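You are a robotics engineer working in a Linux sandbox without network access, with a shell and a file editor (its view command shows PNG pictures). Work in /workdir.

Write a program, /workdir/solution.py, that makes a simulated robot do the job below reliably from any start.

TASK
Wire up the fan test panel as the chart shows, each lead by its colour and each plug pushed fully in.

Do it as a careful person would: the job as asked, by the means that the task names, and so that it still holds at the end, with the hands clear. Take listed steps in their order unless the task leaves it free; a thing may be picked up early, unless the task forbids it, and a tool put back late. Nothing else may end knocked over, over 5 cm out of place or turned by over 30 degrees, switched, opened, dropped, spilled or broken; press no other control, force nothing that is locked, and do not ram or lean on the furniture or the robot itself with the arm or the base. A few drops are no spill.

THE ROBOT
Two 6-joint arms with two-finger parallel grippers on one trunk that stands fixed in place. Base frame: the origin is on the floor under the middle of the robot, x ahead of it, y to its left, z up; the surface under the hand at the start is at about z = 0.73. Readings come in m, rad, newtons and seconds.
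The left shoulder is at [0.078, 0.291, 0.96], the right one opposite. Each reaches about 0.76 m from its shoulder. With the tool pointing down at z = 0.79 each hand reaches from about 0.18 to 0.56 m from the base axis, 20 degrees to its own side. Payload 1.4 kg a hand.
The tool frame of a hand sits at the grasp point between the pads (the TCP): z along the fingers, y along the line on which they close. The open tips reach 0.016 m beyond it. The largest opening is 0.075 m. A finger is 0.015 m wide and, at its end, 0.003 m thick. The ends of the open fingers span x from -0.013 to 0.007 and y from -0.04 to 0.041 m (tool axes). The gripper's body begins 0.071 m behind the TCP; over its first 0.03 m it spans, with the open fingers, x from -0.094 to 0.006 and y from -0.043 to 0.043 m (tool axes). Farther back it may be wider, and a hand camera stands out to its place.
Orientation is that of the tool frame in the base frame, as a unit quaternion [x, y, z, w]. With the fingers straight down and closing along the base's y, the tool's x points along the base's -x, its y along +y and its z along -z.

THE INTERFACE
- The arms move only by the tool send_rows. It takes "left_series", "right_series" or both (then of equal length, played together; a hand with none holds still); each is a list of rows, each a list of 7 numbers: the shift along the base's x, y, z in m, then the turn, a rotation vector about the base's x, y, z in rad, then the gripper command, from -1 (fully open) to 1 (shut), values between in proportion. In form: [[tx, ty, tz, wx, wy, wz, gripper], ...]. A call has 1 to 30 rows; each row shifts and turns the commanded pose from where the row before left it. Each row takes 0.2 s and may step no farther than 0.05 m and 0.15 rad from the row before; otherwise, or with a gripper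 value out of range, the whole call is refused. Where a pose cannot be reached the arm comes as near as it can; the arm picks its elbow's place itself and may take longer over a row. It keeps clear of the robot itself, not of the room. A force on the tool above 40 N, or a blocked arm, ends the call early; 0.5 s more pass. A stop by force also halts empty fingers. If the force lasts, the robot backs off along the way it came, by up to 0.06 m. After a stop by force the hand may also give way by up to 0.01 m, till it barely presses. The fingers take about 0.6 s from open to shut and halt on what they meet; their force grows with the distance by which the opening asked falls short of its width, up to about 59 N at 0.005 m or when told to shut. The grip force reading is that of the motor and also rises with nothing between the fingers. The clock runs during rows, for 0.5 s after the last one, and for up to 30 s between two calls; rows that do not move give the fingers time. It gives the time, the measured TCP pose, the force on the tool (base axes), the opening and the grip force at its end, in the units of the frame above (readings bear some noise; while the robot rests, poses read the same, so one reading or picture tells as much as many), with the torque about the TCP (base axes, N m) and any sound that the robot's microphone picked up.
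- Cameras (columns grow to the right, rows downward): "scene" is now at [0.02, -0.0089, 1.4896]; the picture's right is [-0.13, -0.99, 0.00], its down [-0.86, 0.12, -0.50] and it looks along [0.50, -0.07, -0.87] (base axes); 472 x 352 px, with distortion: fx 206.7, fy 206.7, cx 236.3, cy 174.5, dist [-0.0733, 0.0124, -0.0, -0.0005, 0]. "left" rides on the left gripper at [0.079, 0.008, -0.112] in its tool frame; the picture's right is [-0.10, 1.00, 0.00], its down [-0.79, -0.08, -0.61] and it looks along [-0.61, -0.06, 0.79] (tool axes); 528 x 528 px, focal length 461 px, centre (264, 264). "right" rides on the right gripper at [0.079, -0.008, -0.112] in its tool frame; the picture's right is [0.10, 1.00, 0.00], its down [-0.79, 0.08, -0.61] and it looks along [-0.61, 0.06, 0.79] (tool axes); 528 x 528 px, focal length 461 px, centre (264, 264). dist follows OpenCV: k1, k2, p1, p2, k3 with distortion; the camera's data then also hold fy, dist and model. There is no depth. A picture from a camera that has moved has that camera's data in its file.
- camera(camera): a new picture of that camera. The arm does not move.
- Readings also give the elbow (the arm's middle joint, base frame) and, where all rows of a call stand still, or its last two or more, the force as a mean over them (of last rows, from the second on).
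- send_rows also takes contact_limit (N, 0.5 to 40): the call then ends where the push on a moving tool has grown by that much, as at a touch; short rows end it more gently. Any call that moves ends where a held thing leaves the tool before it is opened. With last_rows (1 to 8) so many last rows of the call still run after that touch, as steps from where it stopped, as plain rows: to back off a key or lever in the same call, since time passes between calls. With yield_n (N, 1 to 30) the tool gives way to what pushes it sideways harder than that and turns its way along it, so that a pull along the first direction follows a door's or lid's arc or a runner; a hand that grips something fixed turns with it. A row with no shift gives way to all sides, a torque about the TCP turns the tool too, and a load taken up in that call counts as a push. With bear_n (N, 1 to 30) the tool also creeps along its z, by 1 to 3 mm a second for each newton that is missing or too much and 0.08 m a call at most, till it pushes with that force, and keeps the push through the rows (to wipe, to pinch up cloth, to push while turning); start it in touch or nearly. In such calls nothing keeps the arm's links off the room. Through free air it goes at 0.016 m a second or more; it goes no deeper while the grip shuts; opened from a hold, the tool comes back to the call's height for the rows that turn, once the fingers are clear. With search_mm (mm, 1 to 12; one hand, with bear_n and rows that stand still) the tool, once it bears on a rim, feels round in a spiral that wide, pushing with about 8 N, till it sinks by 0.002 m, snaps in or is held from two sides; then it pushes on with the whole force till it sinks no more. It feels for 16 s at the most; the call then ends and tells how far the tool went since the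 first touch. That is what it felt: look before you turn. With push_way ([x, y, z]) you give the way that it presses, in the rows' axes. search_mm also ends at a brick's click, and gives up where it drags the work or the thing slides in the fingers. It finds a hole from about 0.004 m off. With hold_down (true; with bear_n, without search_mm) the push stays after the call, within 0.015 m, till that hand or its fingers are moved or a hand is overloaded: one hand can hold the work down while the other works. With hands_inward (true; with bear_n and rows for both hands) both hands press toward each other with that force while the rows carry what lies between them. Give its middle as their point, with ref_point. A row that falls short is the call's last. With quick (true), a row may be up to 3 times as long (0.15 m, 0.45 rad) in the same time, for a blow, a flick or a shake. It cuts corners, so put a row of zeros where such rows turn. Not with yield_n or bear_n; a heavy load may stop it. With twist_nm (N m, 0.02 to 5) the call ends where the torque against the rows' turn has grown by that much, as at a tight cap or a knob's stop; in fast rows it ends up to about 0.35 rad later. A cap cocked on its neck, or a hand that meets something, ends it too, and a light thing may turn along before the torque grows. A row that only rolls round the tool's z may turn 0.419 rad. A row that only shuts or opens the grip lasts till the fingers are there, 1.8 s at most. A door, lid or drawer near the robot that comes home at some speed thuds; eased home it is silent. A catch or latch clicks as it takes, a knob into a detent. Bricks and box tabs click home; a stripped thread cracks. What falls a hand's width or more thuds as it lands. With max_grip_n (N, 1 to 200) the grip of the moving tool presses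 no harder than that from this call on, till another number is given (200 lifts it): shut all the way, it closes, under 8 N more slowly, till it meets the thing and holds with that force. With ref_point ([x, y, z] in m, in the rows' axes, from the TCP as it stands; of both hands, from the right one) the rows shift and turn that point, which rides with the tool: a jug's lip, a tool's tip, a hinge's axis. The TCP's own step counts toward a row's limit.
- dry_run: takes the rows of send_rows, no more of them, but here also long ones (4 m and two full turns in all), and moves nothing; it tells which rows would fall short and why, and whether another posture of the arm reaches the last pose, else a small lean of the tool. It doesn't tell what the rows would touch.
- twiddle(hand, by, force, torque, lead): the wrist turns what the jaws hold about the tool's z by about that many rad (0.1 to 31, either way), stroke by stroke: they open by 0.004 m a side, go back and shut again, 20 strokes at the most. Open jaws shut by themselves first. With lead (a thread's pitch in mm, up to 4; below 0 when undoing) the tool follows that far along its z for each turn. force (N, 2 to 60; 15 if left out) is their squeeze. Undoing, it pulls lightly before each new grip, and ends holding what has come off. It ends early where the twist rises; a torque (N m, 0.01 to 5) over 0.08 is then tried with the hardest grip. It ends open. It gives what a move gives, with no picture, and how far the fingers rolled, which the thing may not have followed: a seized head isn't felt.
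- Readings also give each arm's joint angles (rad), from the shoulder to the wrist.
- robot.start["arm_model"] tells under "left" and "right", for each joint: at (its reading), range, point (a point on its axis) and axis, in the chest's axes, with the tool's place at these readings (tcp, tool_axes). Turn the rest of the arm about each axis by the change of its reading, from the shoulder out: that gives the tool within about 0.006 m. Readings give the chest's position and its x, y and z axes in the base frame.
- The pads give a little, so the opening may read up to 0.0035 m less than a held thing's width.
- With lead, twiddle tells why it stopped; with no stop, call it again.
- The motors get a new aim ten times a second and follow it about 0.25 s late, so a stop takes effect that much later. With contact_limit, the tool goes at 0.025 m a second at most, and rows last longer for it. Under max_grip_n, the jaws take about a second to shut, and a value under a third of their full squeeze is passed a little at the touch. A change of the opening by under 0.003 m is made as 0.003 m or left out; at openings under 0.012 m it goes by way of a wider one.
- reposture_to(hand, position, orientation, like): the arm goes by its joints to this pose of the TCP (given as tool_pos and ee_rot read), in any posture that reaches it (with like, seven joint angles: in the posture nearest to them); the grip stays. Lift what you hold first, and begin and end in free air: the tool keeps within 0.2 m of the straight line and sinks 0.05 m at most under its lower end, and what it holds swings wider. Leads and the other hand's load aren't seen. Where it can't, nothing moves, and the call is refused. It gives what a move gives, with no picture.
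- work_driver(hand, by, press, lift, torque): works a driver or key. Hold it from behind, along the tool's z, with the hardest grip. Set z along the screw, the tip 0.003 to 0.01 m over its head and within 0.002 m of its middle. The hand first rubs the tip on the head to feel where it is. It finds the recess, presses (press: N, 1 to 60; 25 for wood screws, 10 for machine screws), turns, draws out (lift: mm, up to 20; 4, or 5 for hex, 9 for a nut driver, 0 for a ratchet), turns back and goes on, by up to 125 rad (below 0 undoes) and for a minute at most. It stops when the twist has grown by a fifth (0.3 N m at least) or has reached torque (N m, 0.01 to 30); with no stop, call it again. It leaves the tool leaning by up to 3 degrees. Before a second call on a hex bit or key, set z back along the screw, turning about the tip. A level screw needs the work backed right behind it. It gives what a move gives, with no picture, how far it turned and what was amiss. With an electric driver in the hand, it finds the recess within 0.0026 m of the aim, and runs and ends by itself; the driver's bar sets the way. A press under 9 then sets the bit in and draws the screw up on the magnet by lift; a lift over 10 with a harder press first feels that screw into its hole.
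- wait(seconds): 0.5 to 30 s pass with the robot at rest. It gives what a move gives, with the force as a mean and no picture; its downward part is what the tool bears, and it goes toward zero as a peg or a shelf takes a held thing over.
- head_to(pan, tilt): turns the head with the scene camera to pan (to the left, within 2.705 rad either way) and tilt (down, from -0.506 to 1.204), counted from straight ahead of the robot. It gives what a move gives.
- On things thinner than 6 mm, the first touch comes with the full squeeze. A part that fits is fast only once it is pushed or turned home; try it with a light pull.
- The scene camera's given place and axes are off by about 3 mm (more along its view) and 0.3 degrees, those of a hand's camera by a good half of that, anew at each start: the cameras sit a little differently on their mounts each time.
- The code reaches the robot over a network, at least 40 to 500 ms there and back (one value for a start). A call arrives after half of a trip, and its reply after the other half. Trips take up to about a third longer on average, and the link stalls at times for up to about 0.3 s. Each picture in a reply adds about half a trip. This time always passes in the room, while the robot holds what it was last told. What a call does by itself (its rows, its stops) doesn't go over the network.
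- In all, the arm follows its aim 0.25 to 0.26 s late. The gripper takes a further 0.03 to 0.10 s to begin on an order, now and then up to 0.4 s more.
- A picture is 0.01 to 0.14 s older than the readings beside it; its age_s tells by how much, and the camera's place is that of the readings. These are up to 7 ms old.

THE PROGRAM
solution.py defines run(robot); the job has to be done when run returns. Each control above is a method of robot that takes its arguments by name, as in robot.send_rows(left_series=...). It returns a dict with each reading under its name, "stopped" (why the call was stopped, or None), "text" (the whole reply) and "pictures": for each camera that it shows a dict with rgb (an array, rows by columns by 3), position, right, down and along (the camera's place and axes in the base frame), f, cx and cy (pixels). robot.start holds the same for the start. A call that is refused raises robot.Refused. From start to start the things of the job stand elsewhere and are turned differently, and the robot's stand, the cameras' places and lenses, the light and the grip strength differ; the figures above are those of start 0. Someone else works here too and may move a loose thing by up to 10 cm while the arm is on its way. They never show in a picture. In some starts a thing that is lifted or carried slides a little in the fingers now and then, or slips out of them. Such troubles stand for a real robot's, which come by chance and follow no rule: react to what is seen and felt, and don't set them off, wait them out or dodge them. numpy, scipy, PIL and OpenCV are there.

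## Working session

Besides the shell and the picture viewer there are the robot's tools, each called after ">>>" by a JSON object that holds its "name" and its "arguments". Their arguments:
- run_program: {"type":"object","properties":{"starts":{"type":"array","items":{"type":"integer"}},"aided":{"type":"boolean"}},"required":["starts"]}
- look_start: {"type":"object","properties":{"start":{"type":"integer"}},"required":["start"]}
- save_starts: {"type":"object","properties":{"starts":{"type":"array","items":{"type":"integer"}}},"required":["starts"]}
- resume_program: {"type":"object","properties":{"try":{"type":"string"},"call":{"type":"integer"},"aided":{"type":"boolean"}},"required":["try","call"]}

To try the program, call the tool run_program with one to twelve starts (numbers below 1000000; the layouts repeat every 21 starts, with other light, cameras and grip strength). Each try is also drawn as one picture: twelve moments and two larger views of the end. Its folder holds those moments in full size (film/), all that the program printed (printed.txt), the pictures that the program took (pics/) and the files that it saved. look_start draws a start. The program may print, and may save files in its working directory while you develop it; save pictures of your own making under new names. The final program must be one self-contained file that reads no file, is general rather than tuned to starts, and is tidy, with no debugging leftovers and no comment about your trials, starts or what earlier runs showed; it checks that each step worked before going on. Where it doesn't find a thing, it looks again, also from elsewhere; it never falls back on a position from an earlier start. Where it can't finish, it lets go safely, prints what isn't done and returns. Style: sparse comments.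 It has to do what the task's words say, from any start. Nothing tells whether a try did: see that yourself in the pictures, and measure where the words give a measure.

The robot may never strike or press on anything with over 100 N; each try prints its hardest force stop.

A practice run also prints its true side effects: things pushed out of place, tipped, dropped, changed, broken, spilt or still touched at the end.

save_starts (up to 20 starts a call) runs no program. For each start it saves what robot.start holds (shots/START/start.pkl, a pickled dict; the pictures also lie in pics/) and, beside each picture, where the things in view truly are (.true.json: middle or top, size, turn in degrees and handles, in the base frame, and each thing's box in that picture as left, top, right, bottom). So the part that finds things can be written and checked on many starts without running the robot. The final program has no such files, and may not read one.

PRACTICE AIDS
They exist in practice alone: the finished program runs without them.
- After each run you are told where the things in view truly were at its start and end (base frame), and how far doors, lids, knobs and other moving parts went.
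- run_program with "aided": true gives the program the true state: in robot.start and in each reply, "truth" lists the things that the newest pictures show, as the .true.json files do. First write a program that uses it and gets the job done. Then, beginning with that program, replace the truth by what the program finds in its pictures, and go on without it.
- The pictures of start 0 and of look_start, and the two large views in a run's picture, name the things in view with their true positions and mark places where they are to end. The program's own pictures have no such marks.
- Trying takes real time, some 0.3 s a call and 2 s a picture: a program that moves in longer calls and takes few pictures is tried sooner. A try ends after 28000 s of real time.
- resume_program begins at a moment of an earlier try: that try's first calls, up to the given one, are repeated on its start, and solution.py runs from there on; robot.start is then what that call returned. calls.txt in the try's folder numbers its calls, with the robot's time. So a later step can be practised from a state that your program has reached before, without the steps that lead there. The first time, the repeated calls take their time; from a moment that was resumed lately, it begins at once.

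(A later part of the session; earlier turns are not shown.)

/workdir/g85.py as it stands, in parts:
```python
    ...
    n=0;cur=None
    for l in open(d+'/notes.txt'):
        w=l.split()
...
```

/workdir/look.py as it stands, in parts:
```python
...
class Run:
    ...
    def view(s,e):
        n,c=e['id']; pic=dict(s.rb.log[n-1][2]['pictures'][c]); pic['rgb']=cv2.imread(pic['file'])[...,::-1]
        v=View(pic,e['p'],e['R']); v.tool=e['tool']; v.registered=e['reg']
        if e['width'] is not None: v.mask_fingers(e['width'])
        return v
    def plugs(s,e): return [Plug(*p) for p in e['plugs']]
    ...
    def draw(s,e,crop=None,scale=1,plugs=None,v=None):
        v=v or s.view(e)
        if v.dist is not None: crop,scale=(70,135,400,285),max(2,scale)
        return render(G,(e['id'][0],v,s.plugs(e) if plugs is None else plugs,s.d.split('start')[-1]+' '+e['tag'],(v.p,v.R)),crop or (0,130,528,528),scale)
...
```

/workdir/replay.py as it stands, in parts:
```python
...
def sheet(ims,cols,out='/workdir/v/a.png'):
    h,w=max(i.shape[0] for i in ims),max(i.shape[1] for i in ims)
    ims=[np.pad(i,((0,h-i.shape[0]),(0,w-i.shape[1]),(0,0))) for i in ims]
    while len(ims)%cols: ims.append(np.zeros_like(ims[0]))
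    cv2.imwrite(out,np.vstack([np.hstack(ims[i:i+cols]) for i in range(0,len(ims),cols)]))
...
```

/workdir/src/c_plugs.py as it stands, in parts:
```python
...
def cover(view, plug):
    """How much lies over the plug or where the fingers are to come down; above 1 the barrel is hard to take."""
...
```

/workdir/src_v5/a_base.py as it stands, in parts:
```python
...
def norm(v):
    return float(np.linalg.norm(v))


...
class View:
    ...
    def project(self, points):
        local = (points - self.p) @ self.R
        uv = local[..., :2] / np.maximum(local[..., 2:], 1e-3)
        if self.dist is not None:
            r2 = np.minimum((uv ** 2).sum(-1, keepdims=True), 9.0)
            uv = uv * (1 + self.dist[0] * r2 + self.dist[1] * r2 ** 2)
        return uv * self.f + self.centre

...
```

View /workdir/v/a.png

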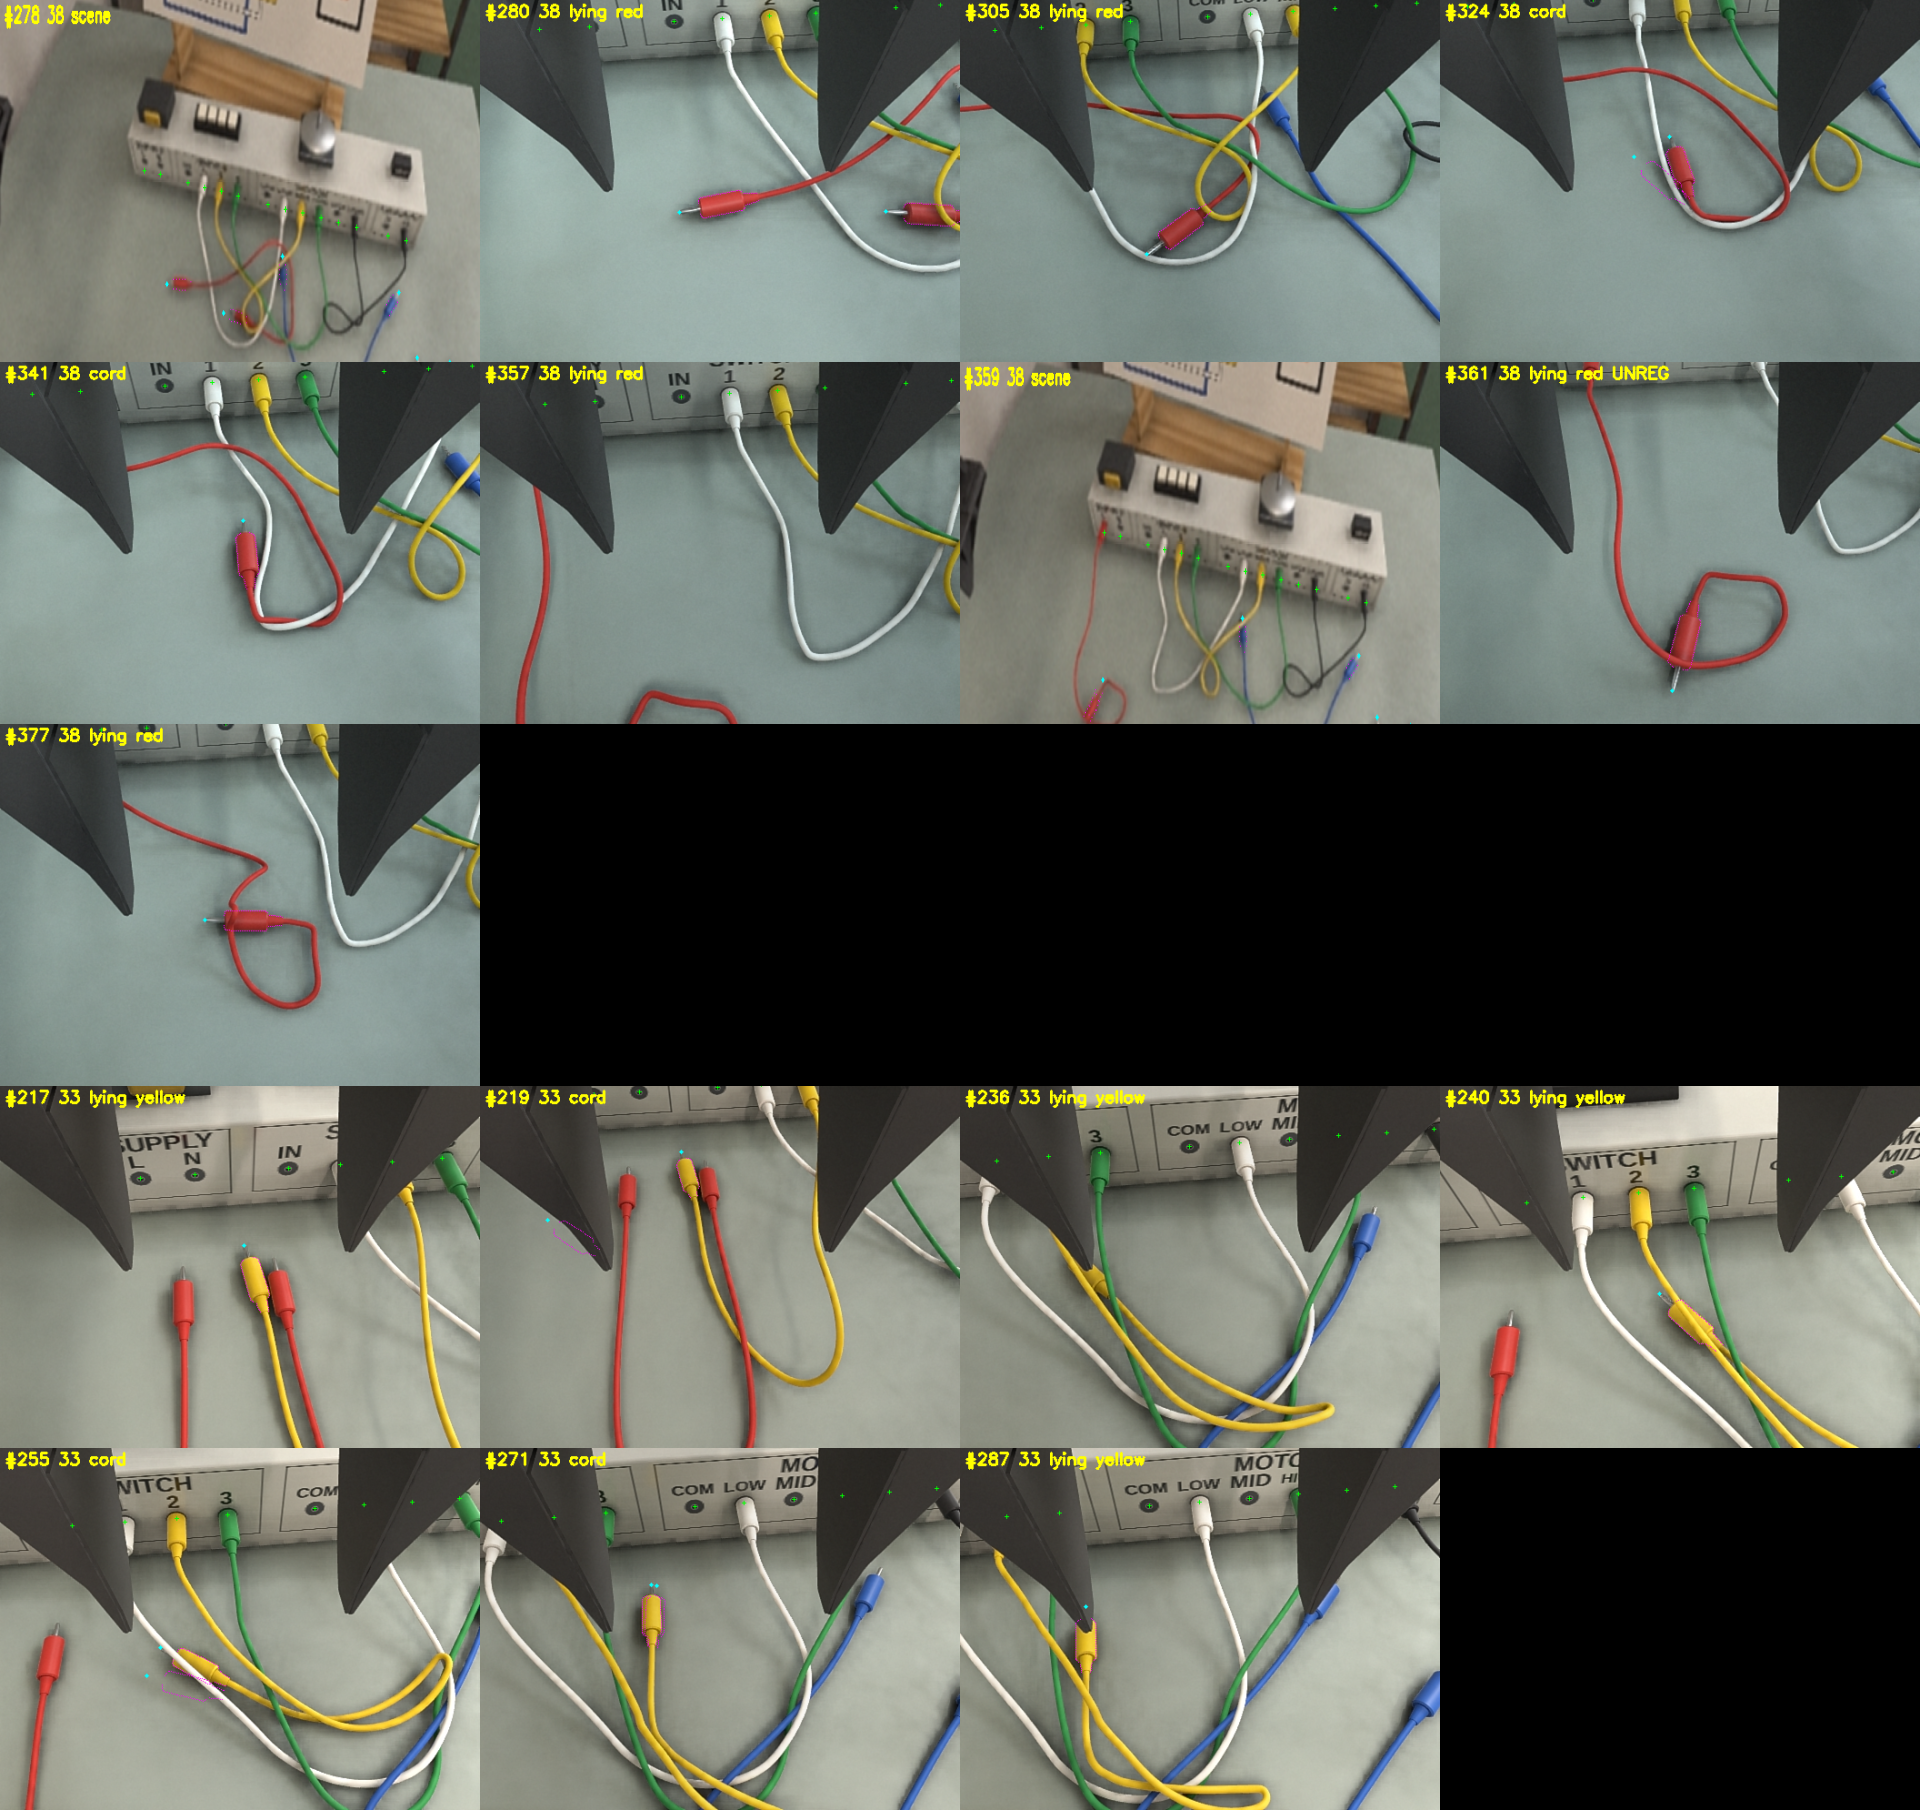

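```bash
cd /workdir && cat > g86.py <<'E'
from look import *
import re
ims=[]
for d in sorted(glob.glob('runs/'+sys.argv[1])):
    if d.endswith(('t28','t40')): continue
    r=Run(d[5:]); n=0
    for l in open(r.d+'/notes.txt'):
        w=l.split()
        if w and w[0][0]=='#': n=int(w[0][1:])
        if w and w[0]=='PLAN' and 'by cord try 0' in l:
            p=np.array(l.split('[')[1].split(']')[0].split(),float)/1000
            e=[e for e in r.shown if e['id'][0]==n and e['tag'].startswith('lying')][-1]; v=r.view(e)
            pl=min(r.plugs(e),key=lambda q:norm(q.shoulder-p)); c=527-v.project(pl.middle).astype(int); c=np.clip(c,70,458)
            im=r.draw(e,(c[0]-70,c[1]-70,c[0]+70,c[1]+70),2,[pl],v); im[:24]=0
            cv2.putText(im,'%s #%d %s now %.2f'%(d.split('start')[1],n,w[-1][:4],cover(v,pl)),(2,18),0,0.55,(0,255,255),1); ims.append(im)
sheet(ims,7); print(len(ims))
E
python3 g86.py '024_*'
```

```text
25
```

```bash
cd /workdir && wc -l src/*.py && ls | head -150
```

```text
  309 src/a_base.py
  268 src/b_panel.py
  328 src/c_plugs.py
  273 src/d_arm.py
  769 src/e_task.py
 1947 total
back.pkl
build.py
cal.pkl
det.pkl
ed.py
ends.py
g1.py
g10.py
g11.py
g12.py
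g13.py
g14.py
g15.py
g16.py
g17.py
g18.py
g19.py
g2.py
g20.py
g21.py
g22.py
g23.py
g24.py
g25.py
g26.py
g27.py
g28.py
g29.py
g3.py
g30.py
g31.py
g32.py
g33.py
g34.py
g35.py
g36.py
g37.py
g38.py
g39.py
g4.py
g40.py
g41.py
g42.py
g43.py
g44.py
g45.py
g46.py
g47.py
g48.py
g49.py
g5.py
g50.py
g51.py
g52.py
g53.py
g54.py
g55.py
g56.py
g57.py
g58.py
g59.py
g6.py
g60.py
g61.py
g62.py
g63.py
g64.py
g65.py
g66.py
g67.py
g68.py
g69.py
g7.py
g70.py
g71.py
g72.py
g73.py
g74.py
g75.py
g76.py
g77.py
g78.py
g79.py
g8.py
g80.py
g81.py
g82.py
g83.py
g84.py
g85.py
g86.py
g9.py
harness.py
kin.py
lags.pkl
look.py
mkresume.py
mont.py
o32.txt
obs.pkl
pan.py
pics
plugobs.pkl
r1.py
r2.py
r3.py
replay.py
reshow.py
runs
seg.sh
shots
sm.sh
solution.py
src
src_v1
src_v2
src_v3
src_v4
src_v5
start0
summ.py
t1.py
timeline.py
truthlib.py
undefined.py
v
x1.py
x2.py
x3.py
x4.py
x5.py
x6.py
x7.py
x8.py
```

```bash
cd /workdir && cat src/e_task.py | head -520
```

```text
PITCH = np.radians(34)
OPENING = 0.026
SKEWS = 0.0, 0.3, -0.3
CARRY_Z = 0.085
CORD_REACH = 0.3
TOUCH = 5.0
# How far the arm gives under a push without its readings showing it, in m for each newton.
FLEX = 0.00028
# A plug jams when its tail rides high, and the wrist gives that way under the push.
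NOSE_UP = unit(X + 0.03 * Z)
# Pushes in the order they are tried: the force ahead, the shares of it that bear down, the sway sideways.
PUSHES = [(23, np.linspace(-0.04, 0.24, 6), 0), (21, np.linspace(0.1, 0.4, 12), 3.5), (27, [0.15] * 3, 0),
          (22, np.linspace(0.2, -0.2, 12), 3.5), (31, [0.2] * 3, 0), (34, [0.05] * 3, 0)]
FIRST_LOOKS = [(-0.15, 0.25, 0.15, 30), (-0.15, 0.14, 0.17, 15), (-0.11, 0.2, 0.09, 30), (-0.15, 0.22, 0.17, 15),
               (-0.15, 0.28, 0.17, 20), (-0.15, 0.17, 0.16, 25), (-0.15, 0.26, 0.17, 15), (-0.15, 0.195, 0.17, 20)]


class Hold:
    """A way for an arm to hold a lead: by the barrel, or by the cord at a length behind the shoulder.

    skew is the hand's yaw against the plug's; the pads turn the plug into line as they shut.
    """

    def __init__(self, arm, pitch=PITCH, skew=0.0, length=None):
        self.arm, self.pitch, self.skew, self.length = arm, pitch, skew, length
        self.opening = 0.016 if length else max(OPENING, 0.02 + 0.022 * abs(np.sin(skew)))

    @property
    def shut(self):
        return Hold(self.arm, self.pitch, np.pi * round(self.skew / np.pi), self.length)

    def pose(self, plug, up=0.0, back=0.0):
        shift = up * Z - back * heading(plug.yaw)
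        if self.length:
            R = attitude(plug.yaw + self.skew, self.pitch)
            p = plug.shoulder - heading(plug.yaw) * self.length - R @ (FINGER[4] + FINGER[5]) / 2
            return np.r_[p[:2], 0.014] + shift, R
        offset = np.array([-0.017, 0, 0.0105]) + np.array([0.02, 0, 0.004]) * (PITCH - self.pitch)
        p = plug.points(turn(Z * self.skew) @ offset - X * BARREL / 2)
        return p + shift, attitude(plug.yaw + self.skew, self.pitch * (1 - np.cos(self.skew) * plug.tilt / PITCH))

    @property
    def hanging(self):
        """How high the hand has to rise for the plug to come clear of the other leads."""
        return self.length + PIN if self.length else CARRY_Z - 0.017

    def laying(self, plug):
        """Poses that lay the held plug down there; a hanging one touches first and is drawn back."""
        if self.length:
            return [self.pose(plug, self.hanging * t + 0.005, -0.01 - 0.6 * self.length * t) for t in (1, 0.5, 0)] + [self.pose(plug, 0.005)]
        return [self.pose(plug, up) for up in (self.hanging, 0.03, 0.001)]

    def fits(self, plug, boxes):
        return (min(clearance(self.pose(plug, up), self.opening, boxes) for up in (0, 0.015)) > 0.004
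                and clearance(self.pose(plug), self.opening, PANEL[1:2]) > (0.004 if self.pitch == PITCH else 0.018)
                and self.arm.reaches(self.pose(plug), self.pose(plug, self.hanging)))


def plug_pose(held, tip):
    """The tool's pose in which the held plug points at the panel with its pin ending there."""
    R = attitude(0, PITCH)
    R = turn(np.cross(R @ held.way, NOSE_UP)) @ R
    return tip - R @ held.tip, R


def plug_boxes(k):
    """Boxes round a wired plug's barrel and its stiff tail."""
    return [socket(k) + np.array([[-length, -half, -half], [0, half, half]]) for length, half in ((BARREL, RADIUS), (0.05, 0.0035))]


def overhung(k, plug):
    """How nearly a plug in this socket would have its cord hang over a loose plug."""
    return np.exp(-((plug.middle[1] - SOCKET_Y[k]) / 0.04) ** 2) * ramp(plug.middle[0], -0.16, -0.1)


def hindrance(sockets, plug):
    """How much a lead wired to these sockets would lie in the way of a loose plug."""
    middle, half = SOCKET_Y[sockets].mean(), abs(np.diff(SOCKET_Y[sockets])[0]) / 2
    angles = np.linspace(0, np.pi, 40)
    loop = np.c_[-0.03 - np.sqrt(max(0.19 ** 2 - half ** 2, 0.001)) * np.sin(angles), middle + half * np.cos(angles)]
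    apart = np.linalg.norm(loop - plug.middle[:2], axis=1).min()
    beside = ramp(plug.middle[0], -0.09, -0.05) * ramp(abs(plug.middle[1] - SOCKET_Y[sockets]).min(), 0.09, 0.05)
    return max(np.exp(-(apart / 0.03) ** 2), 0.8 * beside) + 0.3 * (abs(plug.middle[1] - middle) < half)


def hoisting(arm, start, landing):
    """Poses that raise a lead by its plug till the other one hangs free, and let that down at the landing."""
    def at(x, y, z, pitch):
        return np.array([x, y, z]), attitude(0, pitch)

    for top, y in itertools.product((0.47, 0.42), np.linspace(start, landing, 4)):
        poses = [at(-0.12, y, 0.25, PITCH), at(-0.12, y, top, 1.05), at(-0.07, landing, top, 1.05),
                 at(-0.16, landing, 0.33, 0.85), at(-0.17, landing, 0.2, PITCH)]
        if arm.reaches(*poses):
            return poses
    return None


class Bench:
    """What the robot knows of the panel and the leads, and how it looks for more."""

    def __init__(self, robot):
        self.robot = robot
        chest = np.array(robot.start['chest position'])
        chains = {side: Chain(robot.start['arm_model'][side], chest) for side in ('left', 'right')}
        self.calibration = Calibration(chains)
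        self.arms = [Arm(robot, side, chain, self.calibration) for side, chain in chains.items()]
        self.lettering = Lettering()
        self.chart = None
        self.taken, self.snapped, self.done = set(), set(), set()
        self.places, self.tried, self.laid, self.trapped = {}, [], None, {}
        self.steps, self.failures, self.pulls = 0, 0, []

    @property
    def boxes(self):
        return PANEL + [WALL] + [box for k in self.taken for box in plug_boxes(k)]

    def sockets(self, colour):
        return [k for k, own in enumerate(self.chart) if own == colour]

    def free_sockets(self, colour):
        return [k for k in self.sockets(colour) if k not in self.taken]

    def together(self, rows, settle=0):
        count = max(map(len, rows)) + settle
        reply = self.robot.send_rows(**{arm.side + '_series': own + arm.still(count - len(own))
                                        for arm, own in zip(self.arms, rows)})
        for arm in self.arms:
            arm.take_in(reply)

    def rest_joints(self, arm):
        return arm.chain.inverse(np.array([0.27, 0.47 * arm.sign, 1.02]), attitude(0, 0.25), arm.chain.at)

    def park(self, arm):
        if not arm.parked:
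            goal = self.calibration.pose(arm.side, self.rest_joints(arm), np.zeros(2))
            arm.move(*arm.route(goal, self.boxes))
            arm.parked = True

    def use(self, arm):
        for other in self.arms:
            if other is not arm:
                self.park(other)

    def nearest_arms(self, place):
        side = self.calibration.to_base(place, np.eye(3))[0][1]
        return sorted(self.arms, key=lambda arm: -arm.sign * side)

    def head_view(self):
        view = View(self.robot.camera(camera='scene')['pictures']['scene'])
        view.p, view.R = self.calibration.to_panel(view.p, view.R)
        return view

    def find_panel(self):
        self.together([arm.rows_to(self.rest_joints(arm)) for arm in self.arms])
        for pan, tilt in ((0.0, 0.9), (0.2, 0.8), (-0.2, 0.8), (0.0, 0.7), (0.35, 0.9), (0.1, 1.0)):
            self.robot.head_to(pan=pan, tilt=tilt)
            view = View(self.robot.camera(camera='scene')['pictures']['scene'])
            score, origin, yaw = locate_panel(view)
            note('panel', score, origin * 1000, yaw)
            self.calibration.x[:4] = *origin, yaw
            view.p, view.R = self.calibration.to_panel(view.p, view.R)
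            self.chart = read_chart(view) if score > 0.1 else None
            if self.chart:
                return self.note_places(view)
        raise Setback('the panel or its chart was not found')

    def note_places(self, view):
        """Rough places of the loose plugs from a head picture; the table's rim and the robot's shadows count for less."""
        for arm in self.arms:
            hand = view.project(hand_points(*arm.pose, arm.width)).astype(np.int32)
            cv2.fillConvexPoly(view.free, cv2.convexHull(hand), 0)
        for colour in {self.chart[k] for k in range(len(NAMES)) if k not in self.taken}:
            plugs = find_plugs(view, colour, self.boxes, (-0.1, 0.03), (0.2, 0.54))
            for plug in plugs:
                plug.score *= ramp(abs(plug.middle[1]), 0.7, 0.4) * ramp(plug.middle[0], -0.4, -0.18)
            self.places[colour] = sorted(plugs, key=lambda plug: -plug.score)[:4]
            note(colour, *[np.r_[plug.middle[:2] * 1000, np.degrees(plug.yaw), plug.score] for plug in self.places[colour]])
        show(view, *[plug for plugs in self.places.values() for plug in plugs[:2]], tag='scene')

    def calibrate(self):
        """Both hands look at the panel from several sides, till each has made it out three times."""
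        shots = {arm: [] for arm in self.arms}
        middle = -self.calibration.x[1]
        for count, (x, y, z, pitch) in enumerate(FIRST_LOOKS):
            self.together([arm.rows((np.array([x, y * arm.sign + middle / 2, z]), attitude(0, np.radians(pitch))), grip=GAP * (count == 0))
                           for arm in self.arms], settle=2)
            for arm, own in shots.items():
                own.append(arm.shoot())
                if count == 1:
                    arm.mount = locate_fingers([shot[:2] for shot in own], arm.mount)
                if count:
                    own[:] = [shot for shot in own[::-1] if not self.look(arm, shot).registered]
            if all(count + 1 - len(own) >= 3 for own in shots.values()):
                return

    def look(self, arm, shot=None):
        view = arm.look(self.lettering, shot)
        if view.registered and len(view.empty) >= 3 and not self.taken and not arm.held:
            self.lettering.learn(view)
        show(view)
        return view

    def overview_pose(self, arm, place):
        out = self.calibration.to_base(place, np.eye(3))[0] - arm.chain.points[0]
        for share, pitch, back in itertools.product((0, 0.5, 1), (0, 10, 20), (0.06, 0.02, 0.1, -0.02)):
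            yaw = share * np.arctan2(out[1], out[0])
            p = place - heading(yaw) * (back + 0.003 * pitch)
            pose = np.array([min(p[0], -0.1), min(p[1], 0.55), 0.165]), attitude(yaw, np.radians(pitch))
            if arm.reaches(pose) and clearance(pose, GAP, self.boxes) > 0.015:
                return pose
        return None

    def overview(self, arms, place):
        """A view from above by the first of these arms that gets there."""
        for arm in arms:
            pose = self.overview_pose(arm, place)
            if pose:
                self.use(arm)
                arm.move(*arm.route(pose, self.boxes), grip=GAP, settle=1)
                return self.look(arm)
        return None

    def tries_at(self, plug):
        return sum(old.colour == plug.colour and norm(old.middle - plug.middle) < 0.015 for old in self.tried)

    def survey(self, colour, arms, place):
        """Looks from above for loose plugs of that colour. Gives the view and the plugs."""
        view = self.overview(arms, place)
        plugs = lying_plugs(view, colour, self.boxes, place, 0.17) if view else []
        note('found', colour, *[np.r_[plug.middle * 1000, np.degrees(plug.yaw), plug.score] for plug in plugs])
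        show(view, *plugs, tag='lying ' + colour) if view else None  # dev
        plugs = [plug for plug in plugs if plug.score > 0.7 * plugs[0].score][:len(self.free_sockets(colour))]
        others = [old for old in self.places[colour] if all(norm(old.middle - plug.middle) > 0.025 for plug in plugs)]
        for old in others:
            if len(plugs) == len(self.free_sockets(colour)):
                old.score = 0.0
            elif norm(old.middle - place) < 0.12:
                old.score *= 0.4
        self.places[colour] = plugs + [old for old in others if old.score > 0.12]
        return view, [plug for plug in plugs if self.tries_at(plug) < 4]

    def refresh(self):
        for arm in self.arms:
            self.park(arm)
        self.note_places(self.head_view())

    def search_places(self, colour):
        """Where to look for a lead's plugs: where they last were, where the head sees them, then everywhere."""
        for fresh in (False, True):
            if fresh:
                self.refresh()
            hints = list(self.places[colour])
            while hints:
                near = [plug for plug in hints if norm(plug.middle - hints[0].middle) < 0.12][:2]
                hints = [plug for plug in hints if plug not in near]
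                yield np.mean([plug.middle for plug in near], 0), near
        for y, x in itertools.product(np.arange(0.5, -0.51, -0.125), (-0.06, -0.22)):
            if all(abs(y - SOCKET_Y[k]) < 0.42 for k in self.taken.intersection(self.sockets(colour))):
                yield np.array([x, y, AXIS_Z]), []

    def socket_gaps(self, view, sockets):
        """For each of these sockets in full view, how far its plug stands off the face; infinite if it is empty."""
        gaps = {}
        for k in sockets if view.registered else []:
            if k in view.empty:
                gaps[k] = np.inf
            elif (view.at(view.project(socket(k) - np.outer([0, 0.02, 0.04], X)), view.free) > 0.99).all():
                fit = fit_plug(view, Plug(self.chart[k], socket(k) - 0.002 * X, X), [0.004, 0.0004, 0.0004, 0.02, 0.02], False)
                if fit and fit.score > 0.7:
                    gaps[k] = -fit.shoulder[0]
        note('gaps', {NAMES[k]: round(gap * 1000, 1) for k, gap in gaps.items()})
        return gaps


class Wiring(Bench):
    # Planning

    def traps(self, wired, colour):
        """Whether a wired lead lies over another one that is too short to reach its own sockets if they link."""
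        own = SOCKET_Y[self.sockets(wired)]
        return (abs(own.mean() - SOCKET_Y[self.sockets(colour)].mean()) > 0.33
                and any(own.min() - 0.03 < plug.middle[1] < own.max() + 0.03 for plug in self.places[colour][:2]))

    def order(self):
        """The leads in the order in which they get least in each other's way. Black and white are hard to see in a heap."""
        def cost(first, later):
            way = [plug.middle[1] for plug in self.places[first][:2]] + list(SOCKET_Y[self.sockets(first)])
            return (1 if later in HUES else 3) * (self.traps(first, later) + sum(
                hindrance(self.sockets(first), plug) + 0.2 * (min(way) < plug.middle[1] < max(way)) for plug in self.places[later][:2]))

        costs = {pair: cost(*pair) for pair in itertools.permutations(COLOURS, 2)}
        return min(itertools.permutations(COLOURS), key=lambda order: sum(map(costs.get, itertools.combinations(order, 2))))

    def can_insert(self, arm, k):
        return arm.reaches(*((socket(k) + [x, 0, 0.01], attitude(0, PITCH)) for x in (-0.028, -0.072)), margin=0.12)

    def inserting_hold(self, plug, k, skews=(0.0,)):
        """A hold by which one arm can take the plug straight to the socket, if there is one."""
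        arms = [arm for arm in self.nearest_arms((plug.middle + socket(k)) / 2) if self.can_insert(arm, k)]
        holds = (Hold(arm, PITCH, skew) for skew in skews for arm in sorted(arms, key=lambda arm: arm.parked))
        return next((hold for hold in holds if hold.fits(plug, self.boxes)), None)

    def pairing(self, plugs, sockets, trouble=lambda plug: 0.0):
        """Which plug goes first, and where: one that is easy to take, and so that the other is neither crossed nor dragged."""
        def cost(pair):
            plug, k = pair
            total = trouble(plug) + 0.4 * (not self.inserting_hold(plug, k)) + 0.2 * norm(plug.shoulder - socket(k))
            others = [other for other in plugs + self.places[plug.colour] if norm(other.middle - plug.middle) > 0.025]
            for other, m in itertools.product(others[:1], set(sockets) - {k}):
                side = plug.middle[1] - other.middle[1]
                total += 0.6 * (side * (SOCKET_Y[k] - SOCKET_Y[m]) < 0) + 0.1 * (side * (SOCKET_Y[k] - other.middle[1]) < 0)
                total += 0.2 * (norm(other.shoulder - socket(k)) > CORD_REACH) + 0.8 * overhung(k, other)
            return total

        return min(itertools.product(plugs, sockets), key=cost)

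    def spot(self, colour):
        """A view with loose plugs of that colour in it, and those plugs."""
        for place, hints in self.search_places(colour):
            arms = self.nearest_arms(place)
            if hints:
                plug, k = self.pairing([Plug(colour, hint.shoulder, X) for hint in hints], self.free_sockets(colour))
                hold = self.inserting_hold(plug, k)
                arms.sort(key=lambda arm: not hold or arm is not hold.arm)
                place = place + Y * 0.03 * ((len(self.tried) + 1) % 3 - 1) * bool(self.tries_at(hints[0]))
            view, plugs = self.survey(colour, arms, place)
            if plugs:
                return view, plugs
        self.tried, self.steps = [], self.steps + 2
        raise Setback(f'no loose {colour} plug was found')

    def spots(self, plug, hold, near):
        """Places on the table, within the cord's reach of these sockets, where the hold can lay the plug."""
        grid = mesh(np.arange(-0.17, -0.05, 0.02), np.arange(-0.44, 0.45, 0.02), AXIS_Z).reshape(-1, 3)
        grid = [p for p in grid if all(norm(p - socket(k)) < CORD_REACH + 0.04 for k in near)]
        hold = hold.shut
        for yaw in (1.3, 1.9) if hold.skew else (0.0, 0.6):
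            spots = [Plug(plug.colour, p, heading(np.sign(plug.yaw) * yaw), 1.0) for p in grid]
            spots = [spot for spot in spots if hold.fits(spot, self.boxes) and hold.arm.reaches(hold.laying(spot)[0])]
            if spots:
                return spots
        return []

    def handy(self, spots, k):
        """Those of the spots from which a plug can go straight to socket k, even if it comes to lie a little off."""
        return [spot for spot in spots if all(self.inserting_hold(Plug(spot.colour, spot.shoulder + [dx, dy, 0], heading(yaw)), k)
                                              for dx, dy, yaw in ((0.01, 0.02, -0.2), (-0.01, -0.02, 0.2)))] or spots

    def clearest(self, arm, spots, target):
        """Of the spots about the one nearest to the target, that with the least lying on it."""
        if not spots:
            raise Setback('no place to put the plug down')
        nearest = min(spots, key=lambda spot: norm(spot.shoulder - target))
        spots = [spot for spot in spots if abs(spot.shoulder[1] - nearest.shoulder[1]) < 0.14]
        view = self.overview([arm], np.mean([spot.middle for spot in spots], 0))
        if view is None:
            return nearest
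        lead = np.where(view.free > 0, clutter(view), 0.2)

        def cost(spot):
            patch = view.project(spot.points(mesh(np.arange(-0.05, 0.02, 0.002), np.arange(-0.028, 0.029, 0.002), -0.003)))
            own = sum(overhung(k, spot) for k in self.taken.intersection(self.sockets(spot.colour)))
            return view.at(patch, lead, 0.2).mean() + 0.1 * norm(spot.shoulder - nearest.shoulder) + 0.1 * own

        best = min(spots, key=cost)
        show(view, best, tag='spot')
        return best

    def handy_spot(self, plug, hold, k):
        """A place to lay the plug on its way to socket k."""
        spots = self.spots(plug, hold, [m for m in self.sockets(plug.colour) if m in self.taken or m == k])
        return self.clearest(hold.arm, self.handy(spots, k), (plug.shoulder + socket(k) - 0.1 * X) / 2)

    def landing(self, colour, start, arm, k):
        """Where a hoisted lead's loose plug is to come down, if the held one goes to socket k."""
        spots = [Plug(colour, np.array([-0.1, y, AXIS_Z]), X, 1.0) for y in SOCKET_Y[k] + np.arange(-0.2, 0.21, 0.02)]
        spots = [spot for spot in spots if hoisting(arm, start, spot.middle[1])]
        other, = set(self.sockets(colour)) - {k}
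        return self.clearest(arm, self.handy(spots, other), socket(k) - 0.1 * X) if spots else None

    def cord_hold(self, view, plug, k):
        """A hold on the plug's cord where that lies free, and the plug as if the cord were straight from there."""
        useless = set()
        for again in (False, True):
            if again:
                place = trace_cord(view, plug)[-1]
                view = self.overview(self.nearest_arms(place), place) or view
            stretches = list(free_stretches(view, plug))
            first = 3 * self.failures % max(len(stretches), 1)
            for skew, (length, straight) in itertools.product((0.0, 0.5, -0.5, np.pi), stretches[first:] + stretches[:first]):
                for arm, pitch in itertools.product(self.nearest_arms(plug.middle), (0.23, 0.0, PITCH)):
                    hold = Hold(arm, pitch, skew, length)
                    if (arm, pitch, hold.shut.skew) not in useless and hold.fits(straight, self.boxes):
                        if self.spots(plug, hold, [k]):
                            show(view, plug, straight, tag='cord')
                            return hold, straight
                        useless.add((arm, pitch, hold.shut.skew))
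        return None

    def choose_hold(self, view, plug, k, direct):
        """How to take the plug: by the barrel, or by the cord if the barrel is covered. What has failed is varied."""
        covered, tries = cover(view, plug), self.failures
        by_cord = tries % 3 != 2 if covered > 1 else tries % 2 == 1 if covered > 0.4 else tries % 3 == 2
        note('PLAN', plug.colour, plug.shoulder * 1000, np.degrees(plug.yaw), NAMES[k], 'by cord' * int(by_cord), 'try', tries, 'cover', covered)
        holds = (Hold(arm, pitch, skew) for skew in SKEWS + (0.6, -0.6, np.pi)
                 for arm in self.nearest_arms(plug.middle) for pitch in (PITCH, 0.25, 0.0))
        hold = direct or next((hold for hold in holds if hold.fits(plug, self.boxes) and self.spots(plug, hold, [k])), None)
        hold, held = (self.cord_hold(view, plug, k) if by_cord or not hold else None) or (hold, plug)
        self.tried.append(plug)
        if not hold:
            raise Setback('no hand gets at the plug')
        note('HOLD', hold.arm.side, hold.pitch, hold.skew, hold.length)
        return hold, held

    # Handling

    def pick(self, hold, plug):
        arm = hold.arm
        self.use(arm)
        way = arm.route(hold.pose(plug, 0.065), self.boxes)
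        for _ in range(3):
            arm.move(*way, hold.pose(plug, 0.025), grip=hold.opening, settle=1)
            view = self.look(arm)
            fit = refit(view, plug)
            show(view, fit, tag='hover')
            if fit is None:
                raise Setback('the plug is not where it was seen')
            note('hover', fit.score, (fit.shoulder - plug.shoulder) * 1000, np.degrees(wrap(fit.yaw - plug.yaw)), 'tilt', np.degrees(fit.tilt))
            settled = norm(fit.shoulder - plug.shoulder) < 0.007 and norm(fit.way - plug.way) < 0.12
            plug, way = fit, []
            if settled:
                break
        arm.reach(hold.pose(plug, 0.012), hold.pose(plug), step=0.012)
        own = plug.into(*arm.pose)
        arm.set_grip(0)
        arm.held = arm.grasped = Plug(plug.colour, own.shoulder * [1, 0, 1], unit(own.way * [1, 0, 1]))
        if not 0.0105 < arm.width < 0.0133:
            raise Setback(f'the grip reads {arm.width * 1000:.1f} mm')
        back = next((back for back in (0.025, 0.012) if arm.reaches(hold.pose(plug, 0, back), hold.pose(plug, hold.hanging, back))), 0)
        arm.move(hold.pose(plug, 0.008, back), hold.pose(plug, hold.hanging, back), step=0.025)
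        self.check_held(arm)

    def pinch(self, hold, plug):
        """Takes the cord and draws its plug out from under whatever lies on it."""
        arm = hold.arm
        self.use(arm)
        arm.move(*arm.route(hold.pose(plug, 0.065), self.boxes), hold.pose(plug, 0.03), grip=hold.opening, settle=1)
        view = self.look(arm)
        across = np.arange(-0.014, 0.0141, 0.0005)
        patch = plug.points(mesh(np.linspace(-0.006, 0.006, 5) - hold.length, across, 0))
        profile = gaussian_filter1d(view.at(view.project(patch), colours(view).of[plug.colour] * view.free).mean(0)[:, 0], 3)
        show(view, plug, tag='hover cord')
        note('cord', profile.max(), across[profile.argmax()] * 1000)
        if profile.max() < 0.4:
            raise Setback('the cord is not where it was seen')
        plug = Plug(plug.colour, plug.points(Y * across[np.argmax(profile - 20 * abs(across))]), plug.way)
        arm.reach(hold.pose(plug, 0.012), hold.pose(plug), step=0.012)
        arm.set_grip(0)
        note('pinched', arm.width * 1000)
        if not 0.001 < arm.width < 0.006:
            raise Setback(f'the grip on the cord reads {arm.width * 1000:.1f} mm')
        back = next((back for back in (0.06, 0.04, 0.02) if arm.reaches(hold.pose(plug, 0.01, back), hold.pose(plug, hold.hanging, back))), 0)
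        arm.move(hold.pose(plug, 0.012, back), hold.pose(plug, hold.hanging, back), step=0.02)
        show(self.look(arm), tag='drawn')  # dev
        if arm.width < 0.001:
            raise Setback('the cord has left the fingers')

    def check_held(self, arm):
        """Looks at the plug in the hand, since it may have slid."""
        view = self.look(arm)
        if arm.width < 0.009:
            raise Setback('the plug has left the fingers')
        guess = arm.grasped.out_of(*view.tool)
        fit = fit_plug(view, guess, [0.0012, 0.0005, 0.0012, 0.01, 0.02], False)
        wide = fit_plug(view, guess, [0.003, 0.0005, 0.004, 0.01, 0.12], False)
        note('fits', fit and fit.score, wide and wide.score, wide and (wide.tip - guess.tip) * 1000)
        if wide and wide.score > max(0.5, fit.score + 0.25 if fit else 0):
            fit, arm.grasped = wide, wide.into(*view.tool)
            note('SLID', (wide.tip - guess.tip) * 1000)
        show(view, fit, tag='held')
        if not fit or fit.score < 0.52:
            raise Setback('the plug sits badly in the fingers')
        arm.held = fit.into(*view.tool)
        note('held', arm.held.shoulder * 1000, arm.held.way, 'tip', arm.tip * 1000)
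        return view

    def carry(self, arm, goal):
        """Poses that take what the hand holds over the wired leads to above the goal, clear of the sockets."""
        p, R = arm.pose
        start, above = ((np.array([min(p[0], -0.1), p[1], max(p[2], CARRY_Z)]), R) for p, R in ((p, R), goal))
        start = start if arm.reaches(start, margin=0.0) else (p, R)
        return [start] + arm.route(above if arm.reaches(above, margin=0.0) else goal, self.boxes, start)

    def put_down(self, hold, spot):
        poses = hold.shut.laying(spot)
        hold.arm.haul(*self.carry(hold.arm, poses[0]), poses[0])
        hold.arm.move(*poses[1:], step=0.03)
        self.let_go(hold.arm)
        self.places[spot.colour].insert(0, spot)

    def let_go(self, arm):
        """Opens the fingers and draws them off by the first way that is within reach."""
        p, R = arm.pose
        arm.held, arm.push = None, np.zeros(6)
        arm.send(arm.rows_to(arm.q, grip=OPENING - 0.002) + arm.still(2))
        inward = 0.03 * np.sign(self.calibration.to_panel(arm.chain.points[0], R)[0][1] - p[1])
        for back, aside in ((1, 0), (0, 0), (1, inward)):
            poses = (p + R @ [0.008, 0, -0.02] * [back, back, 1], R), (np.r_[p[:2] + [-0.02 * back, aside], max(p[2], 0.05) + 0.045], R)
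            if arm.reaches(*poses, margin=0.0):
                return arm.move(*poses, step=0.025)

    def approach(self, arm, k):
        """Ends with the pin just before the socket, the shoulder's backlash taken up the way the push will load it."""
        goal = plug_pose(arm.held, socket(k) + [-0.006, 0, -0.004])
        side = np.sign((self.calibration.to_base(*goal)[0] - arm.chain.points[0])[1])
        return [(goal[0] + [-0.03, 0.005 * side, 0.01], goal[1]), (goal[0] + [-0.008, 0.004 * side, 0], goal[1]), goal]

    def slide_held(self, arm, view, distance):
        """Moves the estimate of the held plug along the line of sight, where the picture tells least."""
```

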